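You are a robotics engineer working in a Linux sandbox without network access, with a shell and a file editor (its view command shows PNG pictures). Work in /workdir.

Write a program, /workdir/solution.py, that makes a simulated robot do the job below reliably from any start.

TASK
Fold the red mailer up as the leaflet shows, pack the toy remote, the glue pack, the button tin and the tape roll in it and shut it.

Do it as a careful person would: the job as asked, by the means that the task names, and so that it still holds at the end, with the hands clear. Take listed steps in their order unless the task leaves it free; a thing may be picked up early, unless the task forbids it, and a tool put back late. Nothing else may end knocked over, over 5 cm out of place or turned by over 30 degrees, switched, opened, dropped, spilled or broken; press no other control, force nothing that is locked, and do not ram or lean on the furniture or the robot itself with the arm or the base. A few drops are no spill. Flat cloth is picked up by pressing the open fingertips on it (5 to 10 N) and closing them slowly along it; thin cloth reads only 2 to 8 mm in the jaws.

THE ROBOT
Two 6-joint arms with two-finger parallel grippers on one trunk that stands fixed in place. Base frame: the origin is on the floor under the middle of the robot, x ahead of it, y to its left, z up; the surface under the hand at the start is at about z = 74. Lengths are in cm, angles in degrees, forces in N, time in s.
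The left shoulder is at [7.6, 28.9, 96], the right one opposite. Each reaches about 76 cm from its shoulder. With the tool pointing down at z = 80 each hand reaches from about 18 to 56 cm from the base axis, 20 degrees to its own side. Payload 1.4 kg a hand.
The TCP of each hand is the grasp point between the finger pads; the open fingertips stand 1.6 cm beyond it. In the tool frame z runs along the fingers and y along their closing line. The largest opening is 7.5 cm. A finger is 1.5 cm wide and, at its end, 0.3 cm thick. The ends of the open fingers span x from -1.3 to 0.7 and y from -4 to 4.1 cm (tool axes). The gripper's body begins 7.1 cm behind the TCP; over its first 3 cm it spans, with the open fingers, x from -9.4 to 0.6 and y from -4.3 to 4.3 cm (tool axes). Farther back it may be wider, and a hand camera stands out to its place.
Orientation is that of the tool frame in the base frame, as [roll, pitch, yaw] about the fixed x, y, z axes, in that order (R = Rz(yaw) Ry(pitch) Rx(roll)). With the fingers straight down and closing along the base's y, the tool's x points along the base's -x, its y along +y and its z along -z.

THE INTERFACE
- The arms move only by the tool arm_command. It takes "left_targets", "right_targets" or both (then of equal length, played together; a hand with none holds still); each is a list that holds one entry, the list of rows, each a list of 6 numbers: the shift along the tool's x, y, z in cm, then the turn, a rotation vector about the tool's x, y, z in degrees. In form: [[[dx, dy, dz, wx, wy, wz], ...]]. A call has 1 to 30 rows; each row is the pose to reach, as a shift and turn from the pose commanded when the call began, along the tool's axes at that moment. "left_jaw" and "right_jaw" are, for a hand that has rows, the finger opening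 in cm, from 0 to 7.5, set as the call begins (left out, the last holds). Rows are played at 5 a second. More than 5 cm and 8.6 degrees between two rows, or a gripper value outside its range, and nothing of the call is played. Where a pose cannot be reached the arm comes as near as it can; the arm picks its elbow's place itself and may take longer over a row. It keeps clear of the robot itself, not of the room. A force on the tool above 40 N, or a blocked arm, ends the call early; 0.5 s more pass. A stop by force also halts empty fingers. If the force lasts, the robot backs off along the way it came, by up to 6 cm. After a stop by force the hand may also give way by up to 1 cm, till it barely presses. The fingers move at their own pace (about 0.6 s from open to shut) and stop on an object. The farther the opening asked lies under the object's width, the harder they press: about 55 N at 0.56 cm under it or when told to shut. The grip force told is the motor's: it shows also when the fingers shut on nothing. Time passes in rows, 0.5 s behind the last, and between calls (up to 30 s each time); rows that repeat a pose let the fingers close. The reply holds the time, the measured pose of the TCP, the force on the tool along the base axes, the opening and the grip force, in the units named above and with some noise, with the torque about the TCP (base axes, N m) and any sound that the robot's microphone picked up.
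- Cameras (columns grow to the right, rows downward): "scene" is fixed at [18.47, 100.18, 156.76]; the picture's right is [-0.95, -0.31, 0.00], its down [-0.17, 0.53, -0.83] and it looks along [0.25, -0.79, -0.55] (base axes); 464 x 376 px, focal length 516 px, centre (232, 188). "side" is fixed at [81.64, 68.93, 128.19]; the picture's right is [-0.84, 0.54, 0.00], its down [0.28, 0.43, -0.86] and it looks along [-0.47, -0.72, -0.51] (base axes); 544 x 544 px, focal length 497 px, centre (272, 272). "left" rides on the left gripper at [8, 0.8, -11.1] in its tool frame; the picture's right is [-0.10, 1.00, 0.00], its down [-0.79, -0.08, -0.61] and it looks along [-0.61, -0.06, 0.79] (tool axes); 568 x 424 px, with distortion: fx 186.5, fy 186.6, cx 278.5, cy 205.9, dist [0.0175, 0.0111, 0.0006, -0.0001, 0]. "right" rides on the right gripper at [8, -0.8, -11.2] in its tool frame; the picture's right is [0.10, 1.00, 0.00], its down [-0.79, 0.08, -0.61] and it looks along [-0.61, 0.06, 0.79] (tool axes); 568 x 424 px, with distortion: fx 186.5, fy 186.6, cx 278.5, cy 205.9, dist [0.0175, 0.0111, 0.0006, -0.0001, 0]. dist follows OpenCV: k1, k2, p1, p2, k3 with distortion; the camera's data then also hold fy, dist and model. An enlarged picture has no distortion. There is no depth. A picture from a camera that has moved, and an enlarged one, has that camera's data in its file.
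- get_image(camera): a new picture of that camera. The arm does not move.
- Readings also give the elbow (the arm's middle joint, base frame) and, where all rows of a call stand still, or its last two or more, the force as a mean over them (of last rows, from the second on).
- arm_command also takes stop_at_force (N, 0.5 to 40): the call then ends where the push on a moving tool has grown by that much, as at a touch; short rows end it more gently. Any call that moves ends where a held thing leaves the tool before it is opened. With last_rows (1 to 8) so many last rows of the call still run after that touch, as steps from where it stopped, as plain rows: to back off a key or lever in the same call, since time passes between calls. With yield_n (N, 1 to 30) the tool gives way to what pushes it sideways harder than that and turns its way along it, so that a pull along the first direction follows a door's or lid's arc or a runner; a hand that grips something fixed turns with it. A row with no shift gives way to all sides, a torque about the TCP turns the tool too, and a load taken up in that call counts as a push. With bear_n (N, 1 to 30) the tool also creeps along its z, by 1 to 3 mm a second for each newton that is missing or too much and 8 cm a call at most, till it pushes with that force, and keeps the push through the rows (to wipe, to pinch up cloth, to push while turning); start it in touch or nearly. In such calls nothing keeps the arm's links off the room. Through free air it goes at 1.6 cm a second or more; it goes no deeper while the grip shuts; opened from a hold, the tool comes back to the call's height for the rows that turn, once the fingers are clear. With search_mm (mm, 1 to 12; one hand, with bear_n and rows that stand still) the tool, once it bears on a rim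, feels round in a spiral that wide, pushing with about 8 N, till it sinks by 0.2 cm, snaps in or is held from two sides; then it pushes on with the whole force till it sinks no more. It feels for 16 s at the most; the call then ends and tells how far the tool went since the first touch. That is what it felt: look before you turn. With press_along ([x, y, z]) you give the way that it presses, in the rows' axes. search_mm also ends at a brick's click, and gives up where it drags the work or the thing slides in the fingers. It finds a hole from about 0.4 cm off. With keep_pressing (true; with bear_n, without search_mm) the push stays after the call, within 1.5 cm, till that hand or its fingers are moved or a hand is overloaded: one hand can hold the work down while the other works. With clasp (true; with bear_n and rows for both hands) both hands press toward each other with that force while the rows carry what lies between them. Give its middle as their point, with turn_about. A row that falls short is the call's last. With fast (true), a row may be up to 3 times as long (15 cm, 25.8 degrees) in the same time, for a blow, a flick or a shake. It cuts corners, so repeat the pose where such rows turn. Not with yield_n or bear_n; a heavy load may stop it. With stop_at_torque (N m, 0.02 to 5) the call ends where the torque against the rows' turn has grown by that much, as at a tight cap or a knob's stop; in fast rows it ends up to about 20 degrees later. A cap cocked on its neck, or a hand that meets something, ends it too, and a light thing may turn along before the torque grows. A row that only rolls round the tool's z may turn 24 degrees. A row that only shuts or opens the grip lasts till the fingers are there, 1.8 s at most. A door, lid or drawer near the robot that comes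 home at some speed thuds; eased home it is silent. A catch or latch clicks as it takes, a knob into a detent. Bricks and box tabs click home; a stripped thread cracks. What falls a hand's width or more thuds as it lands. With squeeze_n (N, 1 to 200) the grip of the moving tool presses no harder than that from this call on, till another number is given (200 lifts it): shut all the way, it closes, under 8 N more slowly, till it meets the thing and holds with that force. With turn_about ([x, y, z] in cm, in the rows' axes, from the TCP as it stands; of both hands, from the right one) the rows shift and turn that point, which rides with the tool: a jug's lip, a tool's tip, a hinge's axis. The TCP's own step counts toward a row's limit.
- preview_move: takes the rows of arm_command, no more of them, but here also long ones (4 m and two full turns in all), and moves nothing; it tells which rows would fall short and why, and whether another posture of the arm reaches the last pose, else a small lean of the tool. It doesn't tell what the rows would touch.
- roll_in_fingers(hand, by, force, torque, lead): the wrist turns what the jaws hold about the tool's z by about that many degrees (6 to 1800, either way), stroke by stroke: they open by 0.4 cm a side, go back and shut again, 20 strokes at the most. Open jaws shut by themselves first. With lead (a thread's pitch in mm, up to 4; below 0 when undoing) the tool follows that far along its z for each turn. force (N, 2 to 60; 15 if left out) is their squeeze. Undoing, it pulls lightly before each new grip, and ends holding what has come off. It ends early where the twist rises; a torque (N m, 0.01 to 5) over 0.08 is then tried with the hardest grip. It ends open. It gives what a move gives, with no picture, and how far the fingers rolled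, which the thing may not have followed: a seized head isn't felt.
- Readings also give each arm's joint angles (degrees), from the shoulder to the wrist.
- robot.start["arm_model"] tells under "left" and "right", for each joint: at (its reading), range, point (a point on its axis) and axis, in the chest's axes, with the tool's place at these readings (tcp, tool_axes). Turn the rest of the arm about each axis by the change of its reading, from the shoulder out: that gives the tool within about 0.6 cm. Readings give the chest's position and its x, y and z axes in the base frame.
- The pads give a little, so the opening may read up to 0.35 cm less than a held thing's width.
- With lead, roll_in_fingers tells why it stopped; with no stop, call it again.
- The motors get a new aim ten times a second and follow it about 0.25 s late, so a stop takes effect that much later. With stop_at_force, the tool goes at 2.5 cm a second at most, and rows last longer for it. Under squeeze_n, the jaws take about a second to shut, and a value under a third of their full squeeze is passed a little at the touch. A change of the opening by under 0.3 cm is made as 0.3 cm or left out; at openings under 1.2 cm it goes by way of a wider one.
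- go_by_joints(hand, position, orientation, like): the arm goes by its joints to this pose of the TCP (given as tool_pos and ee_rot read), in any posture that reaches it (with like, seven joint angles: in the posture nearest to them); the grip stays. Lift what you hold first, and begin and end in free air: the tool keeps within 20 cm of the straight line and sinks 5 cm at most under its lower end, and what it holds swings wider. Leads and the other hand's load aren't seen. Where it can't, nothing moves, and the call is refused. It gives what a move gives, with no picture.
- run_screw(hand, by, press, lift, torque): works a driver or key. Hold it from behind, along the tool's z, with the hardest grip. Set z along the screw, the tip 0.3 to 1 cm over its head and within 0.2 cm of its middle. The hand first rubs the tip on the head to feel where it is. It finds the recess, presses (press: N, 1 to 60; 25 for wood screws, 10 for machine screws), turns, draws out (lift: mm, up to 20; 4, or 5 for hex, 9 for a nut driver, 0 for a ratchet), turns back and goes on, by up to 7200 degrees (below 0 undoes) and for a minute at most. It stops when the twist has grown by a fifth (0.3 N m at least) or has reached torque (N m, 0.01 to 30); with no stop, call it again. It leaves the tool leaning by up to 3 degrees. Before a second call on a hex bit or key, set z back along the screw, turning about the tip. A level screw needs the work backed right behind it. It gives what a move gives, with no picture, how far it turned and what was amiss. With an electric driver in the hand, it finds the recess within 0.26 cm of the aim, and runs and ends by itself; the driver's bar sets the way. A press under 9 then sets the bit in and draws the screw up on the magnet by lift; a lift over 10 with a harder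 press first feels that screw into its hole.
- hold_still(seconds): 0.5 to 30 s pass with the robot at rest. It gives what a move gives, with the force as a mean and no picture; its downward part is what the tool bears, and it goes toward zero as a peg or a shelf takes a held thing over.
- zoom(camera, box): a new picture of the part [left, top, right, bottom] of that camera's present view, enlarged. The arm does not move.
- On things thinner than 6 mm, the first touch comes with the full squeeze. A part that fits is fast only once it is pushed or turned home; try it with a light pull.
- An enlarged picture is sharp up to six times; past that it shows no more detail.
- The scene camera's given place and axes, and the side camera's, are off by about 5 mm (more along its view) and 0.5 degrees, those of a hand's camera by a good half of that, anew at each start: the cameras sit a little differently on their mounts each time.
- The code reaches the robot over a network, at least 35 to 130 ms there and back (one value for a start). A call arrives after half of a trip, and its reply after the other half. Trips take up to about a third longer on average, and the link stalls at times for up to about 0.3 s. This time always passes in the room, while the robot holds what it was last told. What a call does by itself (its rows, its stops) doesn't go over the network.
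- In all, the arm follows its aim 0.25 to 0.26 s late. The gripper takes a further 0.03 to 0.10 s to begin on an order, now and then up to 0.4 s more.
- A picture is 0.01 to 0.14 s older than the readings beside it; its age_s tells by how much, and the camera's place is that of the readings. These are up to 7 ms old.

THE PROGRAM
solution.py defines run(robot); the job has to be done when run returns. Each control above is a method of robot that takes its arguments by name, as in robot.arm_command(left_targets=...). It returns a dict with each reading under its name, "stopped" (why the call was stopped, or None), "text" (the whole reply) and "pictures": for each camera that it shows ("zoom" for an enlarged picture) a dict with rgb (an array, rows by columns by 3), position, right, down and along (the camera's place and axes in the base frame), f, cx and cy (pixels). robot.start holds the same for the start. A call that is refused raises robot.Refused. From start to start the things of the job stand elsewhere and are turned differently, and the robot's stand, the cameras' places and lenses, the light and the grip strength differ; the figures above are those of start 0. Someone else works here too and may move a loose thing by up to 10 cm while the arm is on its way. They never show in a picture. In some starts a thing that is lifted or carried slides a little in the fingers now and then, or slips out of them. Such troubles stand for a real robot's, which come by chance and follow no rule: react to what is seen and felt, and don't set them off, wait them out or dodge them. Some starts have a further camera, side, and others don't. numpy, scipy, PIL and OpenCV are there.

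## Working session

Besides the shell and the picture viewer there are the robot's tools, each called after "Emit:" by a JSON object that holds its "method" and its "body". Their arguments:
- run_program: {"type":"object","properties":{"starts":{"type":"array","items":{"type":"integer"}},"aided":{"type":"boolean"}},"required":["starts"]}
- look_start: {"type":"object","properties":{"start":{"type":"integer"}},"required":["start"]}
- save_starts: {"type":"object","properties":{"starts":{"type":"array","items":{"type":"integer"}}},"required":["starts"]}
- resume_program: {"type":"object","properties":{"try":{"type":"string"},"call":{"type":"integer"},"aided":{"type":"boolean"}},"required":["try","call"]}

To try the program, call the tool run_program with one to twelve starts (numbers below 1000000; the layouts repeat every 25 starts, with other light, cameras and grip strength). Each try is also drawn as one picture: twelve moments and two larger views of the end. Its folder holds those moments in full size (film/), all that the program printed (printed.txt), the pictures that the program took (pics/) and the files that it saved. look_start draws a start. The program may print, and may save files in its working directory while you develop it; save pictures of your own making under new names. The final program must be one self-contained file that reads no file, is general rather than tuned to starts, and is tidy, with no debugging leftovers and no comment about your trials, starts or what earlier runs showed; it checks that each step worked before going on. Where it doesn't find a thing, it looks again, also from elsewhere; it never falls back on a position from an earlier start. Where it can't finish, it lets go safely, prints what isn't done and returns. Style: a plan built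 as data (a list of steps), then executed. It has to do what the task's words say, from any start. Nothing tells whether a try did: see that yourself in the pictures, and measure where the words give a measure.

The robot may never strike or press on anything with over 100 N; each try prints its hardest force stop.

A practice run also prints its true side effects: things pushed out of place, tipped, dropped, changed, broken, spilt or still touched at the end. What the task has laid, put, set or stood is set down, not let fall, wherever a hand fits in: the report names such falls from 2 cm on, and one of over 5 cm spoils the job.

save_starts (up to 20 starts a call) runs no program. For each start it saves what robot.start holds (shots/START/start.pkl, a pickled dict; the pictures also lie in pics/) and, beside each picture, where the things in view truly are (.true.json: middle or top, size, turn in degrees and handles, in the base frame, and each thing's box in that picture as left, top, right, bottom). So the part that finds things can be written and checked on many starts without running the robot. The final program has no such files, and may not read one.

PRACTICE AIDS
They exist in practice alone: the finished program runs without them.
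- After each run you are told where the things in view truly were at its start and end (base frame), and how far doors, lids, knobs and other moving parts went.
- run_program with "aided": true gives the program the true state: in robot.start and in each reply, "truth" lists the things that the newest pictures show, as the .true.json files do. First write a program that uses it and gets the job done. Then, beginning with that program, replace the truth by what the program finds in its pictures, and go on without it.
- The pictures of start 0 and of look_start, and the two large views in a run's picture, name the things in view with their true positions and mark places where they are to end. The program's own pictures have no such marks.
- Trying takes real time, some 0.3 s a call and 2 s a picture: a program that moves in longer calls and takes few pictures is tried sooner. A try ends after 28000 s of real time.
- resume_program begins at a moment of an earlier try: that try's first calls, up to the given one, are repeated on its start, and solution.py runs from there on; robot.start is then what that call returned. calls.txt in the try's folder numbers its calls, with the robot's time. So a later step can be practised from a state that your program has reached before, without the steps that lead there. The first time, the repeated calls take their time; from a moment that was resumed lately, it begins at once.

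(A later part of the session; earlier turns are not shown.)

View /tmp/o.png

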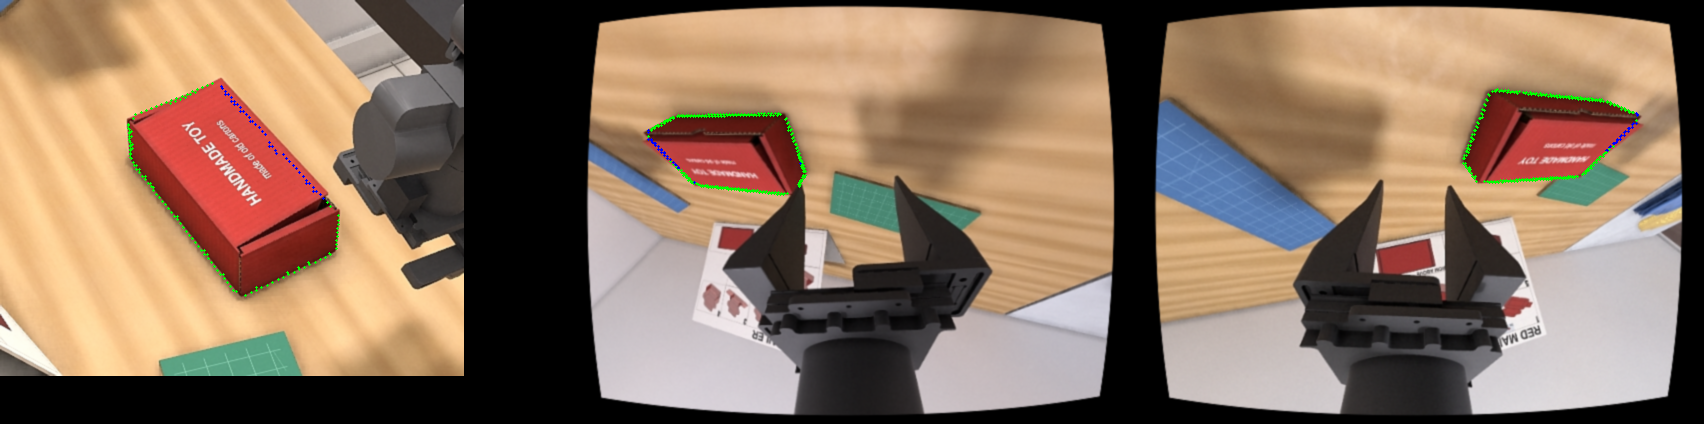

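```bash
cd /workdir; ls; wc -l src/*.py; cat src/h_pack.py src/i_shut.py
```

```text
dev
pics
runs
shots
solution.py
src
src_old_083
src_old_093
src_old_094
src_old_098
start0
tools
  109 src/a_geo.py
   49 src/b_box.py
  254 src/c_arm.py
  196 src/d_eye.py
  219 src/e_job.py
  428 src/f_fold.py
   77 src/g_goods.py
  151 src/h_pack.py
  148 src/i_shut.py
  102 src/y_plan.py
    5 src/z_run.py
 1738 total

# ---------------------------------------------------------------- packing

SLOTS = {'toy remote': (0, 2.55), 'glue pack': (0, -1.9), 'tape roll': (6, -1.95), 'button tin': (6, -1.95)}
GRIP_HEIGHT = 0.75


def grip_pose(point, bearing, lean, roll=0):
    """The fingertips at a point, leaning from the vertical toward a bearing."""
    ahead = np.array([cos(bearing), sin(bearing), 0])
    R = rot(ahead, roll) @ aim(ahead * sin(lean) - Z * cos(lean), -ahead)
    return pose(point - R @ TIP, R)


def over_tray(job, side):
    """The way to where a hand's camera looks down into the tray."""
    return [job.target(side, (8, -4, 11), 45, 14, 28), job.target(side, (-0.5, -1.5, 11.5), 90, 8, 18)]


def lookouts(job):
    """Takes the hands from one lookout over the table to the next; gives the views at each."""
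    for x, y, z, bearing, lean in ((40, 30, 18, 0, 10), (44, 44, 18, 0, 32), (36, 44, 18, 30, 12), (42, 30, 22, -5, 42)):
        job.move({side: grip_pose((x, -arm.sign * y, TABLE + z), -arm.sign * bearing, lean) for side, arm in job.arms.items()},
                 dict.fromkeys(SIDES, 0), hold=1)
        yield list(map(job.view, SIDES))
    job.park(*SIDES)
    yield list(map(job.view, SIDES))
    for side in SIDES:
        job.move({side: over_tray(job, side)}, {side: 6}, hold=1)
        view = job.view(side)
        job.move({side: [over_tray(job, side)[0], job.parked(side)]})
        yield [view]


def look_for(job, name):
    best, thing = 0, None
    for views in lookouts(job):
        best, thing = max([(best, thing), *(spot(job, view, name) for view in views)], key=lambda fit: fit[0])
        if best > 0.68:
            break
    need(best > 0.4, f'the {name} is not seen')
    return thing


def lies_well(job, name, thing):
    """Whether a thing lies in the tray, clear of where the wings and the tuck flap go."""
    u, v, _ = at(inv(job.place) @ thing, outline(SIZES[name])).T
    return in_tray(job, thing) and abs(u).max() < 9.2 and v.min() > -4.75


def hand_meets(T, opening, points):
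    """Whether any of the points lies in the fingers, the body or the camera of a hand."""
    x, y, back = (at(inv(T), points) * (1, 1, -1) + TIP).T
    fingers = (back > 0) & (back < 9) & (x > -1.5 - 0.8 * back) & (x < 0.9) & (abs(y) < opening / 2 + 0.4 + 0.3 * back)
    body = (back > 8) & (back < 24) & (x > -10) & (x < 1.2) & (abs(y) < 5.5)
    camera = (back > 11) & (back < 16) & (x > 0) & (x < 11) & (abs(y) < 3)
    return (fingers | body | camera).any()


def choose_grip(job, side, name, thing):
    """The easiest grip that the arm reaches clear of the mailer: its pose, its lean, and whether it spans the thing's width."""
    arm, (length, width, _), point = job.arms[side], SIZES[name], thing[:3, 3] + GRIP_HEIGHT * Z
    outward = math.degrees(math.atan2(point[1] + 30 * arm.sign, point[0] - 6))
    if length == width:
        ways = [(outward + turn, False) for turn in range(-120, 121, 15)]
    else:
        ways = [(heading(thing) + turn, turn % 180 == 0) for turn in range(0, 360, 180 if length > 7 else 90)]
    grips = [(abs(lean - (0 if length > 7 else 21)) + 3 * abs(roll) + abs(wrap(bearing - outward)) / 10 + 15 * across, bearing, lean, roll, across)
             for bearing, across in ways for lean in range(0, 50, 3) for roll in (0, -7, 7, -14, 14)]
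    rim = rim_points(job.place, job.angles, 99 * Z)
    middles = np.array([part.mean(0) for part in np.split(rim, PANEL_STARTS)])[OWNER]
    card = np.concatenate([middles + share * (rim - middles) for share in (1, 0.7, 0.4)])
    for _, bearing, lean, roll, across in sorted(grips):
        T = grip_pose(point, bearing, lean, roll)
        if all(arm.inverse(U)[1] > 4.5 and min(body_room(U)) > 1 and not hand_meets(U, 7, card)
               for U in (T, pose(3.5 * Z) @ T, T @ pose(-5 * Z), pose(2 * Z) @ T @ pose(-5 * Z))):
            return T, lean, across
    raise Failed(f'the {name} is out of reach')


def pick_up(job, side, name, thing):
    """Looks at a thing from close by, grips it gently and lifts it; returns the grip's lean and whether it spans the width."""
    arm, hover = job.arms[side], None
    for _ in range(4):
        T, lean, across = choose_grip(job, side, name, thing)
        if hover is not None and near(hover, T @ pose(-5 * Z), 1.5, 9):
            break
        hover = T @ pose(-5 * Z)
        job.move({side: [pose(2 * Z) @ hover, hover]}, {side: 7.5}, hold=1)
        quality, thing = spot(job, job.view(side), name, [thing])
        need(quality > 0.5, f'the {name} is not where it was seen')
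    span = SIZES[name][across]
    job.move({side: T @ pose(-5 * Z)}, {side: min(7.5, span + 3)})
    job.move({side: T}, step=1.2, hold=1)
    job.move({side: T}, hold=1)
    job.move({side: T}, {side: 0}, hold=10, squeeze_n=10)
    need(1.4 < arm.width < span + 1, f'the hand missed the {name}')
    job.carrier = side
    return lean, across


def put_in(job, side, name, lean, across):
    """Carries the gripped thing over the wall, sets it down on the floor and lets go; returns where it should lie."""
    arm, size, (u, v) = job.arms[side], SIZES[name], SLOTS[name]
    u = -u if any(abs(thing[0, 3] - arm.sign * u) < 2 for other, thing in job.packed.items() if SLOTS[other] == (u, v)) else u
    way = (90, lean if size[0] > 7 else min(lean, 27), 22) if across else (0, -1.3 * u, 21)
    above, inside, low = (-0.5, 0.4, 1.6) if size[0] > 7 else (-3.8, -2.5, -2.4) if not across else (-2, -1.9, -1.9)
    grasp, held = inv(grip_pose(GRIP_HEIGHT * Z, 0, lean)) @ pose(0, rot(Z, 0 if across else 90)), arm.width

    def carried(v, z, u=u):
        T = job.target(side, (u, v, z), *way, tip=grasp[:3, 3] * (1, arm.sign, 1))[0]
        return pose((TABLE + z - at(T @ grasp, outline(size))[:, 2].min()) * Z) @ T

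    def carry(path, **options):
        job.move({side: path}, **options)
        need(arm.width > held - 0.7, f'the {name} slipped out of the fingers')

    out = abs(at(inv(job.place) @ arm.goal, TIP)[0])
    if out > 16:
        lifted, beside = pose(3.5 * Z) @ arm.goal, carried(-6, 4.3, 26)
        round_the_lid = pose(arm.sign * np.clip(29 - out, 0, 5) * job.place[:3, 0]) @ arm.halfway(lifted, beside)
        carry([pose(1.5 * Z) @ arm.goal, lifted, round_the_lid, beside])
        carry([carried(-6, 7.5, 23), carried(-5, 7.5, u + 5), carried(above, 7.5)])
    else:
        carry([pose(2 * Z) @ arm.goal, pose(8 * Z) @ arm.goal, carried(above, 7.5)])
    view = job.view(side)
    quality, seen = fit_thing(view, name, arm.now() @ grasp, *colours(job, view, name)[:2])
    if quality > 0.5 and name != 'tape roll':
        grasp[[0, 2], 3] += np.clip(inv(arm.now()) @ seen - grasp, -1.5, 1.5)[[0, 2], 3]
    down = carried(v, CARD)
    carry([carried(inside, 6.3), carried(low, 2.5), carried(v, 0.7), down, (down, np.r_[-1.5 * Z, 0, 0, 0])], step=1, hold=1)
    job.carrier = None
    job.move({side: down}, {side: max(held, size[across]) + 0.7}, hold=3, squeeze_n=200)
    job.move({side: [carried((v + low) / 2, 2.5), carried(inside, 6.3), carried(above, 8.5)]}, step=1.5)
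    return job.place @ pose([arm.sign * u, v, CARD])


def pack(job, name):
    """Finds a thing, puts it in the tray and looks whether it lies there as it should."""
    job.locate()
    thing = look_for(job, name)
    if not lies_well(job, name, thing):
        side = 'left' if thing[1, 3] > job.place[1, 3] else 'right'
        job.park(OTHER[side])
        lean, across = pick_up(job, side, name, thing)
        slot = put_in(job, side, name, lean, across)
        job.move({side: over_tray(job, side)[across:]}, {side: 6}, hold=1)
        quality, thing = spot(job, job.view(side), name, [slot])
        job.move({side: [over_tray(job, side)[0], job.parked(side)]})
        need(quality > 0.3 and lies_well(job, name, thing), f'the {name} does not lie in its place')
    job.packed[name] = inv(job.place) @ thing

# ---------------------------------------------------------------- shutting

def offset(job, side, target, shift):
    """A target's pose, shifted along the mailer's axes."""
    return pose(job.place[:3, :3] @ np.multiply(shift, (job.arms[side].sign, 1, 1))) @ target[0]


def turn_wing(job, side):
    """Pinches a wing of the lid and turns it in."""
    wing = side + ' wing'

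    def held(angle, moment=0):
        T = panel('wing', back=90, lid=job.angles['lid'], wing=angle)
        return job.aimed(side, at(T, (13.2, 17.2, CARD / 2)), T[:3, :3] @ (-1, -1, 0), T[:3, :3] @ X, moment=-moment * Z)

    hold_wall(job, OTHER[side], 14, 8)
    job.locate()
    if job.angles.get(wing, 0) > 50:
        return
    job.move({side: [job.target(side, (21, 2, 15), 50, 35, 8), withdrawn(held(0), 5)]}, {side: 4.5})
    job.move({side: held(0)}, step=1.5)
    pinch(job, side, held(0), 'wing')
    job.move({side: [held(angle, min(angle / 3, 12)) for angle in np.linspace(10, 125, 8)]}, hold=3)
    kept = job.arms[side].width > 0.1
    job.move({side: [held(100, 6), held(70)]})
    job.move({side: [held(70)] * 2 + [withdrawn(held(70), 4.5)]}, {side: 3})
    need(kept, 'the wing slipped out of the fingers')
    job.angles[wing] = 68


def crease_wing(job, side):
    """Pushes the wing on with the front finger while the other passes behind the lid, then pinches wing and lid together."""
    opening = 5

    def finger(u, v, inward=0, back=0):
        return job.target(side, (u, v, 12.2), 90, np.interp(u, (7, 13), (66, 52)), 0, (0, opening / 2, 1.6), (-inward, back, 0))

    pushed = finger(5.6, 3.3, 1, 2)
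    job.move({side: [job.target(side, (17, 2, 14), 50, 40, 15), finger(15.5, 1.8)]}, {side: opening})
    job.move({side: [finger(12.3, 1.8), finger(10.3, 1.8, 2), finger(8, 2.4, 2.5, 1), pushed]}, step=0.7, hold=2)
    job.move({side: [pushed] * 4 + [finger(5.6, 2.9)]}, {side: 0}, hold=9, squeeze_n=15)
    flattened = 0.45 < job.arms[side].width < 1.5
    job.wait(3)
    job.move({side: [finger(5.6, 2.9)] * 3 + [finger(5.8, 1)]}, {side: 7.5}, step=0.7, hold=1, squeeze_n=200)
    job.move({side: finger(15, 1)}, step=2)
    job.move({side: [job.target(side, (20, 1, 14), 50, 38, 8), job.parked(side)]})
    need(flattened, 'the wing does not turn far enough')
    job.angles[side + ' wing'] = 99


def crease_tuck(job, side):
    """Pinches the tuck flap and bends it as far as the wings allow."""
    helper = OTHER[side]

    def held(tuck, lid, tuck_moment=0, lid_moment=0, out=0):
        force = (tuck_moment - lid_moment) / 10.47
        point = at(panel('tuck', back=90, lid=lid, tuck=tuck), (2.5 + out * sin(30), 24.27 + out * cos(30), CARD / 2))
        return job.target(side, point, 90, 30, lid + tuck, push=force * np.array([0, cos(lid), sin(lid)]),
                          moment=(tuck_moment + 2.6 * force * cos(tuck)) * X)

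    def moment(angle):
        return math.copysign(min(0.36 * abs(angle), 9 + 0.085 * abs(angle)), angle)

    hold_wall(job, helper, 14, 8)
    job.locate('lid', 'tuck')
    tuck, lid = job.angles['tuck'], job.angles['lid']
    job.move({side: [offset(job, side, held(tuck, lid, out=6), (4, -8, 0)), held(tuck, lid, out=6)]}, {side: 4.5})
    job.move({side: held(tuck, lid)}, step=1.5)
    pinch(job, side, held(tuck, lid), 'tuck flap')
    stages = ((10, 0), (25, 0), (40, -3), (55, -8), (70, -14), (85, -20), (100, -29), (112, -37), (122, -45))
    job.move({side: [held(tuck, lid, moment(tuck), moment(lid)) for tuck, lid in stages],
              helper: on_wall(job, helper, 89, 14, 8, brace=(0, -1.5))}, turn=6, hold=2)
    job.wait(6)
    job.move({side: [held(100, -35, 9, -5), held(75, -15, 0, 3), held(72, 3, 0, 8), held(73, -6)], helper: on_wall(job, helper, 89, 10, 8)})
    job.move({side: [held(73, -6)] * 2 + [held(73, -6, out=6), job.target(side, (14, 0, 22), 90, 30, 20), job.parked(side)]}, {side: 4})
    release_wall(job)
    job.angles.update(front=90, lid=-8, tuck=66)
    job.locate('lid', 'tuck')
    need(job.angles['tuck'] > 40, 'the tuck flap springs back too far')


def fork(job, side, point, pitch, offside=0, push=(0, 0)):
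    """The open fingers, one before the other, with a point between their tips (offside: cm toward the front finger)."""
    return job.target(side, point, 90, 26, pitch, (0.6, offside, 1.6), (0, *push))


def cage_tuck(job, side):
    """Leads the lid forward by a fingertip on its flap, drives the open fingers over both so that the flap folds in, and pinches them."""
    rest, opening = job.angles['lid'], 3.9
    lid = max(25, rest + 12)

    def leading(lid, tuck, pitch, *push):
        return fork(job, side, at(panel('tuck', back=90, lid=lid, tuck=tuck), (0.3, 24.4, 0)), pitch, opening / 2, push)

    def wedge(*push):
        ends = at(panel('lid', back=90, lid=lid), (0.3, 18.4, 0)), at(panel('tuck', back=90, lid=lid, tuck=116), (0.3, 24.95, 0))
        return fork(job, side, np.mean(ends, 0), lid - 32, 0, push)

    start, lids = leading(rest, job.angles['tuck'], 12, 0, 0), rest + (lid - rest) * np.array([0.2, 0.55, 0.85])
    job.move({side: [offset(job, side, start, shift) for shift in ((14, -3, 4), (0, 0, 4), (0, 0, 1.2))]}, {side: opening}, squeeze_n=200)
    job.move({side: [start, leading(lids[0], 76, 7, -0.7, -2), leading(lids[1], 88, 0, -0.3, -3.5), leading(lids[2], 96, -6, 0.5, -4.5)]},
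             step=0.7)
    job.move({side: wedge(2.4, -7)}, step=0.2, hold=4)
    job.move({side: wedge(2, -7)}, {side: 0}, hold=4, squeeze_n=10)
    need(2.8 < job.arms[side].width < 4.5, 'the lid slipped out of the pinch')


def on_lid(job, side, touch, lid, pitch, opening, force=0, over=0):
    """The rear fingertip on the lid; touch is its place along the lid's crease and its distance from it."""
    point = at(panel('lid', back=90, lid=lid), (touch[0], 11.2 + touch[1], 0)) + over * Z
    return fork(job, side, point, pitch, -opening / 2, (0, -force))


def swing_lid(job, side):
    """Swings the pinched lid down until its flap is inside the front wall, and eases the pinch; returns where it touches the lid."""
    arm = job.arms[side]
    width, grasp = arm.width, inv(job.place) @ arm.now()
    u, v, z = at(grasp, (0.6, -arm.sign * width / 2, 1.6)) - (0, 5.4, 5.95)
    start, touch = math.degrees(math.atan2(-v, z)), (arm.sign * u, math.hypot(v, z))
    pitch = math.degrees(math.atan2(grasp[1, 2], -grasp[2, 2]))
    job.move({side: [on_lid(job, side, touch, lid, pitch + lid - start, width, np.interp(lid, (25, 45, 70), (4.3, 3.5, 3)))
                     for lid in np.linspace(start + 3, 70, 6)]}, step=0.5, turn=4, hold=1)
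    need(arm.width > 1.5, 'the lid slipped out of the pinch')
    job.move({side: [on_lid(job, side, touch, lid, pitch, width + 0.4, 5) for lid, pitch in ((72, 27), (78, 13), (84, 3))]},
             {side: width + 0.4}, turn=4, squeeze_n=200)
    return touch


def look_at_lid(job):
    job.tell_apart(dict(lid=90, tuck=91), dict(lid=75, tuck=98), *(dict(lid=lid, tuck=70) for lid in (-10, 10, 30, 50)))
    job.locate('lid')


def shut_lid(job, side):
    """Brings the lid down with its flap inside the front wall, then presses it home with the rear finger."""
    beside, touch = job.target(side, (16, -2, 14), 60, 15, 10), (0.3, 7.4)
    if job.angles['lid'] < 65:
        cage_tuck(job, side)
        touch = swing_lid(job, side)
    else:
        job.move({side: [beside, *(on_lid(job, side, touch, 78, 3, 5, over=over) for over in (5, 1))]}, {side: 5}, squeeze_n=200)
    job.move({side: [on_lid(job, side, touch, 90, 3, 5, force) for force in (6, 10)]}, {side: 5}, step=0.5, hold=2)
    job.wait(6)
    job.move({side: [*(on_lid(job, side, touch, 90, 3, 5, over=over) for over in (0, 7)), beside, job.parked(side)]})
    job.wait(3)
    look_at_lid(job)
    need(job.angles['lid'] > 84, 'the lid springs open')
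```

```bash
cd /workdir; cat src/a_geo.py src/b_box.py src/c_arm.py
```

```text
import cmath
import contextlib
import math
import re

import cv2
import numpy as np
from scipy.optimize import least_squares
from scipy.spatial.transform import Rotation

TABLE = 74.0
SIDES = ('left', 'right')
X, Y, Z = np.eye(3)


# ---------------------------------------------------------------- geometry

def unit(v):
    v = np.asarray(v, float)
    return v / math.sqrt(v @ v)


def sin(degrees):
    return math.sin(math.radians(degrees))


def cos(degrees):
    return math.cos(math.radians(degrees))


def wrap(degrees, period=360):
    return (degrees + period / 2) % period - period / 2


def ramp(values, zero, one):
    return np.clip((values - zero) / (one - zero), 0, 1)


def rot(axis, degrees):
    return cv2.Rodrigues(unit(axis) * math.radians(degrees))[0]


def rotvec(R):
    return np.degrees(Rotation.from_matrix(R).as_rotvec())


def pose(p, R=None):
    T = np.eye(4)
    T[:3, 3] = p
    if R is not None:
        T[:3, :3] = R
    return T


def about(point, axis, degrees):
    """The turn about a line."""
    R = rot(axis, degrees)
    return pose(point - R @ point, R)


def nudge(x):
    """The pose of a shift and a rotation vector in degrees."""
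    return pose(x[:3], cv2.Rodrigues(np.radians(np.asarray(x[3:6], float)))[0])


def inv(T):
    return pose(-T[:3, :3].T @ T[:3, 3], T[:3, :3].T)


def at(T, p):
    return np.asarray(p, float) @ T[:3, :3].T + T[:3, 3]


def aim(z, x):
    """The orientation with this z axis and its x axis nearest to x."""
    z = unit(z)
    x = unit(np.asarray(x, float) - z * np.dot(z, x))
    return np.column_stack([x, np.cross(z, x), z])


def blend(A, B, s):
    turn = np.radians(rotvec(A[:3, :3].T @ B[:3, :3]))
    return pose(A[:3, 3] + s * (B[:3, 3] - A[:3, 3]), A[:3, :3] @ cv2.Rodrigues(s * turn)[0])


def gap(A, B):
    """Distance and angle between two poses."""
    cosine = (np.trace(A[:3, :3].T @ B[:3, :3]) - 1) / 2
    return np.linalg.norm(A[:3, 3] - B[:3, 3]), math.degrees(math.acos(min(1, max(-1, cosine))))


def near(A, B, distance, angle):
    return all(np.less(gap(A, B), (distance, angle)))


def squared(columns):
    """The rotation matrix nearest to three rounded axes."""
    u, _, v = np.linalg.svd(np.column_stack(columns))
    return u @ v


def on_table(x, y, yaw):
    return pose([x, y, TABLE], rot(Z, yaw))


def heading(T):
    return math.degrees(math.atan2(T[1, 0], T[0, 0]))


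# ---------------------------------------------------------------- the mailer
# Mailer frame: the origin lies under the middle of the floor, x points to the right side wall, y to the lid.

CARD = 0.3
RANGES = {'floor': (0, 30), 'front': (-3, 95), 'back': (-3, 95), 'lid': (-45, 92), 'tuck': (-20, 116)}
# name: (parent, a point of the crease, the crease's axis, outline of the right half or of the right-hand flap)
MIDDLE_PANELS = {
    'floor': (None, (0, 5.4), -X, [(10.8, -5.4), (10.8, 5.4)]),
    'front': ('floor', (0, -5.4), -X, [(0, -10.1), (0.55, -10.25), (0.92, -10.6), (1.06, -11.15), (10.5, -11.15), (10.5, -5.4)]),
    'back': ('floor', (0, 5.4), X, [(10.5, 5.4), (10.5, 11.2)]),
    'lid': ('back', (0, 11.2), X, [(9.68, 11.2), (9.68, 21.67)]),
    'tuck': ('lid', (0, 21.67), X, [(9.2, 21.67), (9.2, 24.7), (8.95, 25.7), (8.2, 26.48), (7.2, 26.75)]),
}
FLAPS = {
    'front ear': ('front', (10.5, 0), -Y, [(10.5, -5.55), (10.5, -11), (12.9, -10.8), (15.35, -9.4), (15.35, -5.95), (15.05, -5.55)]),
    'back ear': ('back', (10.5, 0), -Y, [(10.5, 11), (10.5, 5.55), (15.05, 5.55), (15.35, 5.95), (15.35, 9.4), (12.9, 10.8)]),
    'outer': ('floor', (10.8, 0), -Y, [(10.8, 5.5), (10.8, -5.5), (16.63, -5.5), (16.63, 5.5)]),
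    'top': ('outer', (16.63, 0), -Y, [(16.63, 5.13), (16.63, -5.13), (17.3, -5.1), (17.3, 5.1)]),
    'inner': ('top', (17.3, 0), -Y, [(17.3, 5.1), (17.3, -5.1), (22.7, -4.8), (22.7, 4.8)]),
    'wing': ('lid', (9.65, 0), -Y, [(9.68, 20.85), (9.68, 11.35), (10.6, 11.5), (11.6, 12.1), (12.6, 13.05), (13.6, 14.35),
                                   (14.5, 15.8), (14.5, 19.2)]),
}


def build_panels():
    """All panels as name: (parent, crease point, crease axis, anticlockwise outline), parents first."""
    panels = {}
    for name, (parent, point, axis, half) in MIDDLE_PANELS.items():
        outline = half + [(-u, v) for u, v in half[::-1] if u]
        panels[name] = (parent, np.array([*point, CARD / 2]), axis, np.array(outline, float))
    for side, s in (('left', -1), ('right', 1)):
        for name, (parent, point, axis, outline) in FLAPS.items():
            parent = parent if parent in MIDDLE_PANELS else f'{side} {parent}'
            panels[f'{side} {name}'] = (parent, np.array([s * point[0], 0, CARD / 2]), s * axis, np.array(outline)[::s] * (s, 1))
    return panels


PANELS = build_panels()


def panel_poses(place, angles):
    """For each panel the pose that carries it from the flat blank to where it is folded to."""
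    poses = {}
    for name, (parent, point, axis, _) in PANELS.items():
        base, angle = poses.get(parent, place), angles.get(name, 0)
        poses[name] = base @ about(point, axis, angle) if angle else base
    return poses


# ---------------------------------------------------------------- the arms

JOINTS = [0, 1, 3, 4, 5, 6]
PLAY = np.array([0.39, 0.36, 0.25, 0.55, 0.6, 0.65])          # degrees that friction holds a free joint back by
DRAG = np.array([0.1, 0.11, 0.12, 0.3, 1.0, 0.7])             # and more for each N m that its motor gives
SAG = np.array([0, -0.015, -0.035, -0.1, -0.25, 0])           # degrees it trails by for each N m of the arm's weight
LEAD = np.array([0, 0, 0, 0.45, 0.45, 0.45])                  # rows by which a joint follows later than the shoulder
GIVE = np.degrees(1 / np.array([80, 80, 80, 10, 10, 10.]))     # degrees a joint gives for each N m
FLEX = 0.1 * GIVE                                             # the give that the readings do not show
TIP = np.array([0, 0, 1.6])                                   # between the fingertips, tool frame
FREE = np.zeros(6)                                            # a push: force (N) and moment about TIP (N cm), base axes
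USUAL_ERRORS = np.r_[np.zeros(6), 0, 0.09, 0, 0.7, 1.2, 0, np.zeros(12)]


class Failed(Exception):
    """A step did not work."""


def need(condition, complaint):
    if not condition:
        raise Failed(complaint)


def read_pose(reply, side):
    return pose(reply[side + '_tool_pos'], Rotation.from_euler('xyz', reply[side + '_ee_rot'], degrees=True).as_matrix())


def camera_pose(picture):
    return pose(picture['position'], squared([picture['right'], picture['down'], picture['along']]))


class Linkage:
    """Forward and inverse kinematics of one arm, from the model that the robot gives."""

    def __init__(self, start, side):
        model, chest = start['arm_model'][side], np.array(start['chest position'])
        self.q0 = np.array(model['at'])[JOINTS]
        self.range = np.array(model['range'])[JOINTS]
        self.point = np.array(model['point'])[JOINTS] + chest
        self.axis = np.array([unit(model['axis'][i]) for i in JOINTS])
        self.tool = pose(np.array(model['tcp']) + chest, squared(model['tool_axes']))
        wrist = self.point[5] + self.axis[5] * (self.axis[5] @ (self.point[4] - self.point[5]))
        self.wrist = at(inv(self.tool), wrist)
        self.roll = self.tool[:3, :3].T @ self.axis[5]
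        self.normal = self.axis[1] * np.sign(self.axis[1] @ np.cross(Z, self.point[1] - self.point[0]))
        out = np.cross(self.normal, Z)
        self.azimuth = math.atan2(out[1], out[0])
        plane = [complex((p - self.point[0]) @ out, p[2]) for p in (*self.point[1:4], wrist)]
        self.shoulder, self.links = plane[0], np.diff(plane)
        self.hand = cmath.phase(complex(self.axis[5] @ out, self.axis[5][2]))
        self.swing = math.acos(self.axis[5] @ self.normal)
        self.signs = np.sign([self.axis[0][2], *(self.axis[1:4] @ self.normal), -np.cross(self.axis[4], self.axis[5]) @ self.normal])

    def forward(self, q):
        """The tool's pose, and a point and the direction of each joint's axis."""
        R, shift, points, axes = np.eye(3), np.zeros(3), [], []
        for axis, point, angle in zip(self.axis, self.point, np.radians(q - self.q0)):
            points.append(R @ point + shift)
            axes.append(R @ axis)
            R = R @ cv2.Rodrigues(axis * angle)[0]
            shift = points[-1] - R @ point
        return pose(shift, R) @ self.tool, np.array(points), np.array(axes)

    def inverse(self, T):
        """Joint angles for a pose, and the margin (degrees) to the nearest limit, below zero if out of reach."""
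        wrist, roll = at(T, self.wrist) - self.point[0] * (1, 1, 0), T[:3, :3] @ self.roll
        azimuth = math.atan2(wrist[1], wrist[0])
        c, s = math.cos(azimuth), math.sin(azimuth)
        pitch = self.hand - cmath.phase(complex(roll[0] * c + roll[1] * s, roll[2]))
        upper, fore, last = self.links
        span = complex(wrist[0] * c + wrist[1] * s, wrist[2]) - last * cmath.exp(-1j * pitch) - self.shoulder
        cosine = (abs(span) ** 2 - abs(upper) ** 2 - abs(fore) ** 2) / (2 * abs(upper) * abs(fore))
        elbow = cmath.phase(fore / upper) + math.acos(min(0.985, max(-1, cosine)))
        lift = cmath.phase((upper + fore * cmath.exp(-1j * elbow)) / span)
        swing = math.acos(min(1, max(-1, roll[1] * c - roll[0] * s))) - self.swing
        turns = np.array([azimuth - self.azimuth, lift, elbow, pitch - lift - elbow, swing])
        R = cv2.Rodrigues(Z * turns[0])[0] @ cv2.Rodrigues(self.normal * pitch)[0]
        R = R @ cv2.Rodrigues(self.axis[4] * self.signs[4] * swing)[0]
        rest = R.T @ T[:3, :3] @ self.tool[:3, :3].T
        spin = math.atan2(np.array([rest[2, 1] - rest[1, 2], rest[0, 2] - rest[2, 0], rest[1, 0] - rest[0, 1]]) @ self.axis[5],
                          np.trace(rest) - 1)
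        q = wrap(self.q0 + np.degrees(np.append(turns * self.signs, spin)))
        return q, min(np.min(q - self.range[:, 0]), np.min(self.range[:, 1] - q), 100 * (0.985 - cosine))

    def halfway(self, A, B):
        """The pose between two others, turned the way round that the joints allow."""
        turned = self.forward((self.inverse(A)[0] + self.inverse(B)[0]) / 2)[0]
        return pose((A + B)[:3, 3] / 2, turned[:3, :3])


def joint_torques(points, axes, where, force):
    """Torque (N m) on each joint from a force at a place."""
    arm = where - points
    return (axes[:, 0] * (arm[:, 1] * force[2] - arm[:, 2] * force[1]) + axes[:, 1] * (arm[:, 2] * force[0] - arm[:, 0] * force[2])
            + axes[:, 2] * (arm[:, 0] * force[1] - arm[:, 1] * force[0])) / 100


def weight_torques(T, points, axes):
    """Torque on each joint from the arm's own weight."""
    masses = (((points[1] + points[2]) / 2, 1.2, 1), ((points[2] + points[3]) / 2, 0.9, 2), (points[4], 0.8, 3),
              (at(T, [-4.4, 0, -9]), 0.7, 5))
    return sum(joint_torques(points, axes, centre, -9.8 * mass * Z) * (np.arange(6) <= last) for centre, mass, last in masses)


def body_room(T):
    """How far the hand's body, camera and wrist stay from the robot's trunk, and from the posts under its shoulders."""
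    corners = [(10, 1.9, -13.4), (10, 1.9, -10.6), (0.8, 3.6, -8.2), (-9.2, 3.6, -8.2), (-4.4, 0, -19.7)]
    x, y, z = at(T, np.concatenate([corners, np.multiply(corners, (1, -1, 1))])).T
    return np.maximum(x - 16.8, z - 86.3).min(), np.hypot(x - 6, abs(y) - 30).min() - 5.5


class Arm(Linkage):
    """One arm: its readings, what it was last told, and how its true pose departs from the readings."""

    def __init__(self, start, side):
        super().__init__(start, side)
        self.side, self.sign = side, 1 if side == 'right' else -1
        self.errors = USUAL_ERRORS                            # joint offsets, joint flex, camera mount, arm mount
        self.read_in(start)
        self.mount = inv(self.read) @ camera_pose(start['pictures'][side])
        self.heading, self.play, self.told = np.zeros(6), 2 * PLAY, self.read
        self.goal, self.push, self.planned = self.now(), FREE, self.q

    def read_in(self, reply):
        self.q = np.array(reply[self.side + '_joint angles'])[JOINTS]
        self.read = read_pose(reply, self.side)
        self.width = reply[self.side + '_gripper_width']

    def true_pose(self, q, errors, load=0):
        """Where the tool is at these joint readings, under a load given as joint torques."""
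        bent = q + errors[:6] + errors[6:12] * weight_torques(*self.forward(q)) + FLEX * load
        middle = pose([42, 0, TABLE])
        return middle @ nudge(errors[18:]) @ inv(middle) @ self.forward(bent)[0]

    def load(self):
        """Torque on each joint from what the tool touches, as far as it exceeds the joint's friction."""
        lag = self.inverse(self.read)[0] - self.inverse(self.told)[0]
        return (lag - np.clip(lag, -self.play, self.play)) / GIVE

    def now(self):
        return self.true_pose(self.q, self.errors, self.load()) @ inv(self.forward(self.q)[0]) @ self.read

    def solve(self, goal, push=FREE):
        """Joint readings at which the tool is truly at goal while it pushes, the torques of that push, and the margin."""
        q, margin = self.inverse(goal)
        for _ in range(2):
            T, points, axes = self.forward(q)
            torques = joint_torques(points, axes, at(T, TIP), push[:3]) + axes @ push[3:] / 100
            q, margin = self.inverse(T @ inv(self.true_pose(q, self.errors, -torques)) @ goal)
        return q, torques, margin

    def reaches(self, goal, margin=1):
        q, _, spare = self.solve(goal)
        return spare > margin and min(body_room(self.forward(q)[0])) > 0.8

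    def orders(self, aims):
        """The poses to tell for a run of aims, with the slow wrist joints led ahead."""
        aimed, q = np.array(aims).transpose(1, 0, 2)
        aimed = aimed + LEAD * np.diff(q, axis=0, append=q[-1:])
        poses = [self.forward(row)[0] for row in np.clip(aimed, self.range[:, 0] + 2.5, self.range[:, 1] - 2.5)]
        return [pose(max(0, 0.5 - body_room(T)[0]) * unit(X + Z) * 1.4) @ T for T in poses]


class Rig:
    """Moves the arms to true poses, making up for friction, sag and the give of the joints."""

    def __init__(self, robot):
        self.robot = robot
        self.arms = {side: Arm(robot.start, side) for side in SIDES}
        self.clicks, self.astray = 0, set()                   # clicks heard, and the arms whose last move was cut short

    def call(self, name, **arguments):
        reply = getattr(self.robot, name)(**arguments)
        if 'left_tool_pos' in reply:
            for arm in self.arms.values():
                arm.read_in(reply)
        self.clicks += reply['text'].count('click')
        return reply

    def wait(self, seconds):
        self.call('hold_still', seconds=seconds)

    def rejoin(self, side):
        """After a move that was cut short, sends the arm to where it is, so that its commanded pose is known again."""
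        arm = self.arms[side]
        if side in self.astray:
            T = arm.read
            self.call('go_by_joints', hand=side, position=T[:3, 3].tolist(), like=np.insert(arm.q, 2, 0).tolist(),
                      orientation=Rotation.from_matrix(T[:3, :3]).as_euler('xyz', degrees=True).tolist())
            arm.told, arm.goal = T, arm.now()
            self.astray.remove(side)

    def move(self, paths, jaws=None, step=3.0, turn=7.0, hold=0, **options):
        """Plays paths {side: [pose or (pose, push)]} together and eases into their ends."""
        legs = {}
        for side, path in paths.items():
            arm, path = self.arms[side], path if isinstance(path, list) else [path]
            legs[side] = [(arm.goal, arm.push)] + [p if isinstance(p, tuple) else (p, FREE) for p in path]
            if not arm.push.any():
                arm.planned = arm.q
        count = max(map(len, legs.values()))
        legs = {side: path + path[-1:] * (count - len(path)) for side, path in legs.items()}
        rows = {side: [] for side in paths}
        for i in range(count - 1):
            sizes = np.array([(*gap(path[i][0], path[i + 1][0]), np.linalg.norm((path[i][1] - path[i + 1][1])[:3]))
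                              for path in legs.values()])
            parts = max(1, math.ceil((sizes / (step, turn, 5)).max() - 1e-6))
            shares = list(np.arange(1, parts + 1) / parts)
            if i == count - 2 and (sizes[:, :2] / parts > (0.7, 2.5)).any():
                shares[-1:] = 1 - 0.4 / parts, 1 - 0.1 / parts, 1
            for side, path in legs.items():
                (A, a), (B, b) = path[i:i + 2]
                rows[side] += [self.row(self.arms[side], blend(A, B, s), a + s * (b - a)) for s in shares]
        for side, width in (jaws or {}).items():
            options[side + '_jaw'] = float(width)
        self.play({side: self.arms[side].orders(aims + aims[-1:] * hold) for side, aims in rows.items()}, options)

    def row(self, arm, goal, push):
        """The joint readings to aim at so that the arm comes to goal and pushes there, and those it will then have."""
        q, torques, arm.margin = arm.solve(goal, push)
        arm.heading = np.clip(arm.heading + (q - arm.planned) / 0.15, -1, 1)
        weight = weight_torques(*arm.forward(q))
        arm.goal, arm.push, arm.planned, arm.play = goal, push, q, PLAY + DRAG * abs(torques - weight)
        return q + GIVE * torques + arm.play * arm.heading + SAG * weight, q

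    def play(self, poses, options):
        rows = {side: [self.arms[side].told] for side in poses}
        for targets in zip(*poses.values()):
            sizes = [gap(done[-1], target) for done, target in zip(rows.values(), targets)]
            parts = max(1, math.ceil((np.array(sizes) / (4.8, 8.4)).max()))
            for done, target in zip(rows.values(), targets):
                done += [blend(done[-1], target, s) for s in np.arange(1, parts + 1) / parts]
        count = len(next(iter(rows.values())))
        for first in range(1, count, 30):
            arguments = dict(options)
            for side, path in rows.items():
                arm = self.arms[side]
                shifts = [inv(arm.told) @ T for T in path[first:first + 30]]
                arguments[side + '_targets'] = [[[*D[:3, 3].tolist(), *rotvec(D[:3, :3]).tolist()] for D in shifts]]
                arm.told = path[first:first + 30][-1]
            reply = self.call('arm_command', **arguments)
            short = 'out of reach' in reply['text']
            if reply['stopped'] and 'left the tool' in reply['text'] and not short:
                row = min(first + int(re.search(r'row (\d+)', reply['text'])[1]) - 1, count - 1)
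                rest = {side: rows[side][row:] if side in rows else [arm.told] * (count - row) for side, arm in self.arms.items()}
                for arm in self.arms.values():
                    arm.told = arm.read
                return self.play(rest, options)
            if reply['stopped'] or short:
                for arm in map(self.arms.get, SIDES if reply['stopped'] else rows):
                    arm.told = arm.read
                    arm.goal, arm.push, arm.planned = arm.now(), FREE, arm.q
                    self.astray.add(arm.side)
                raise Failed('an arm was stopped on its way')
```

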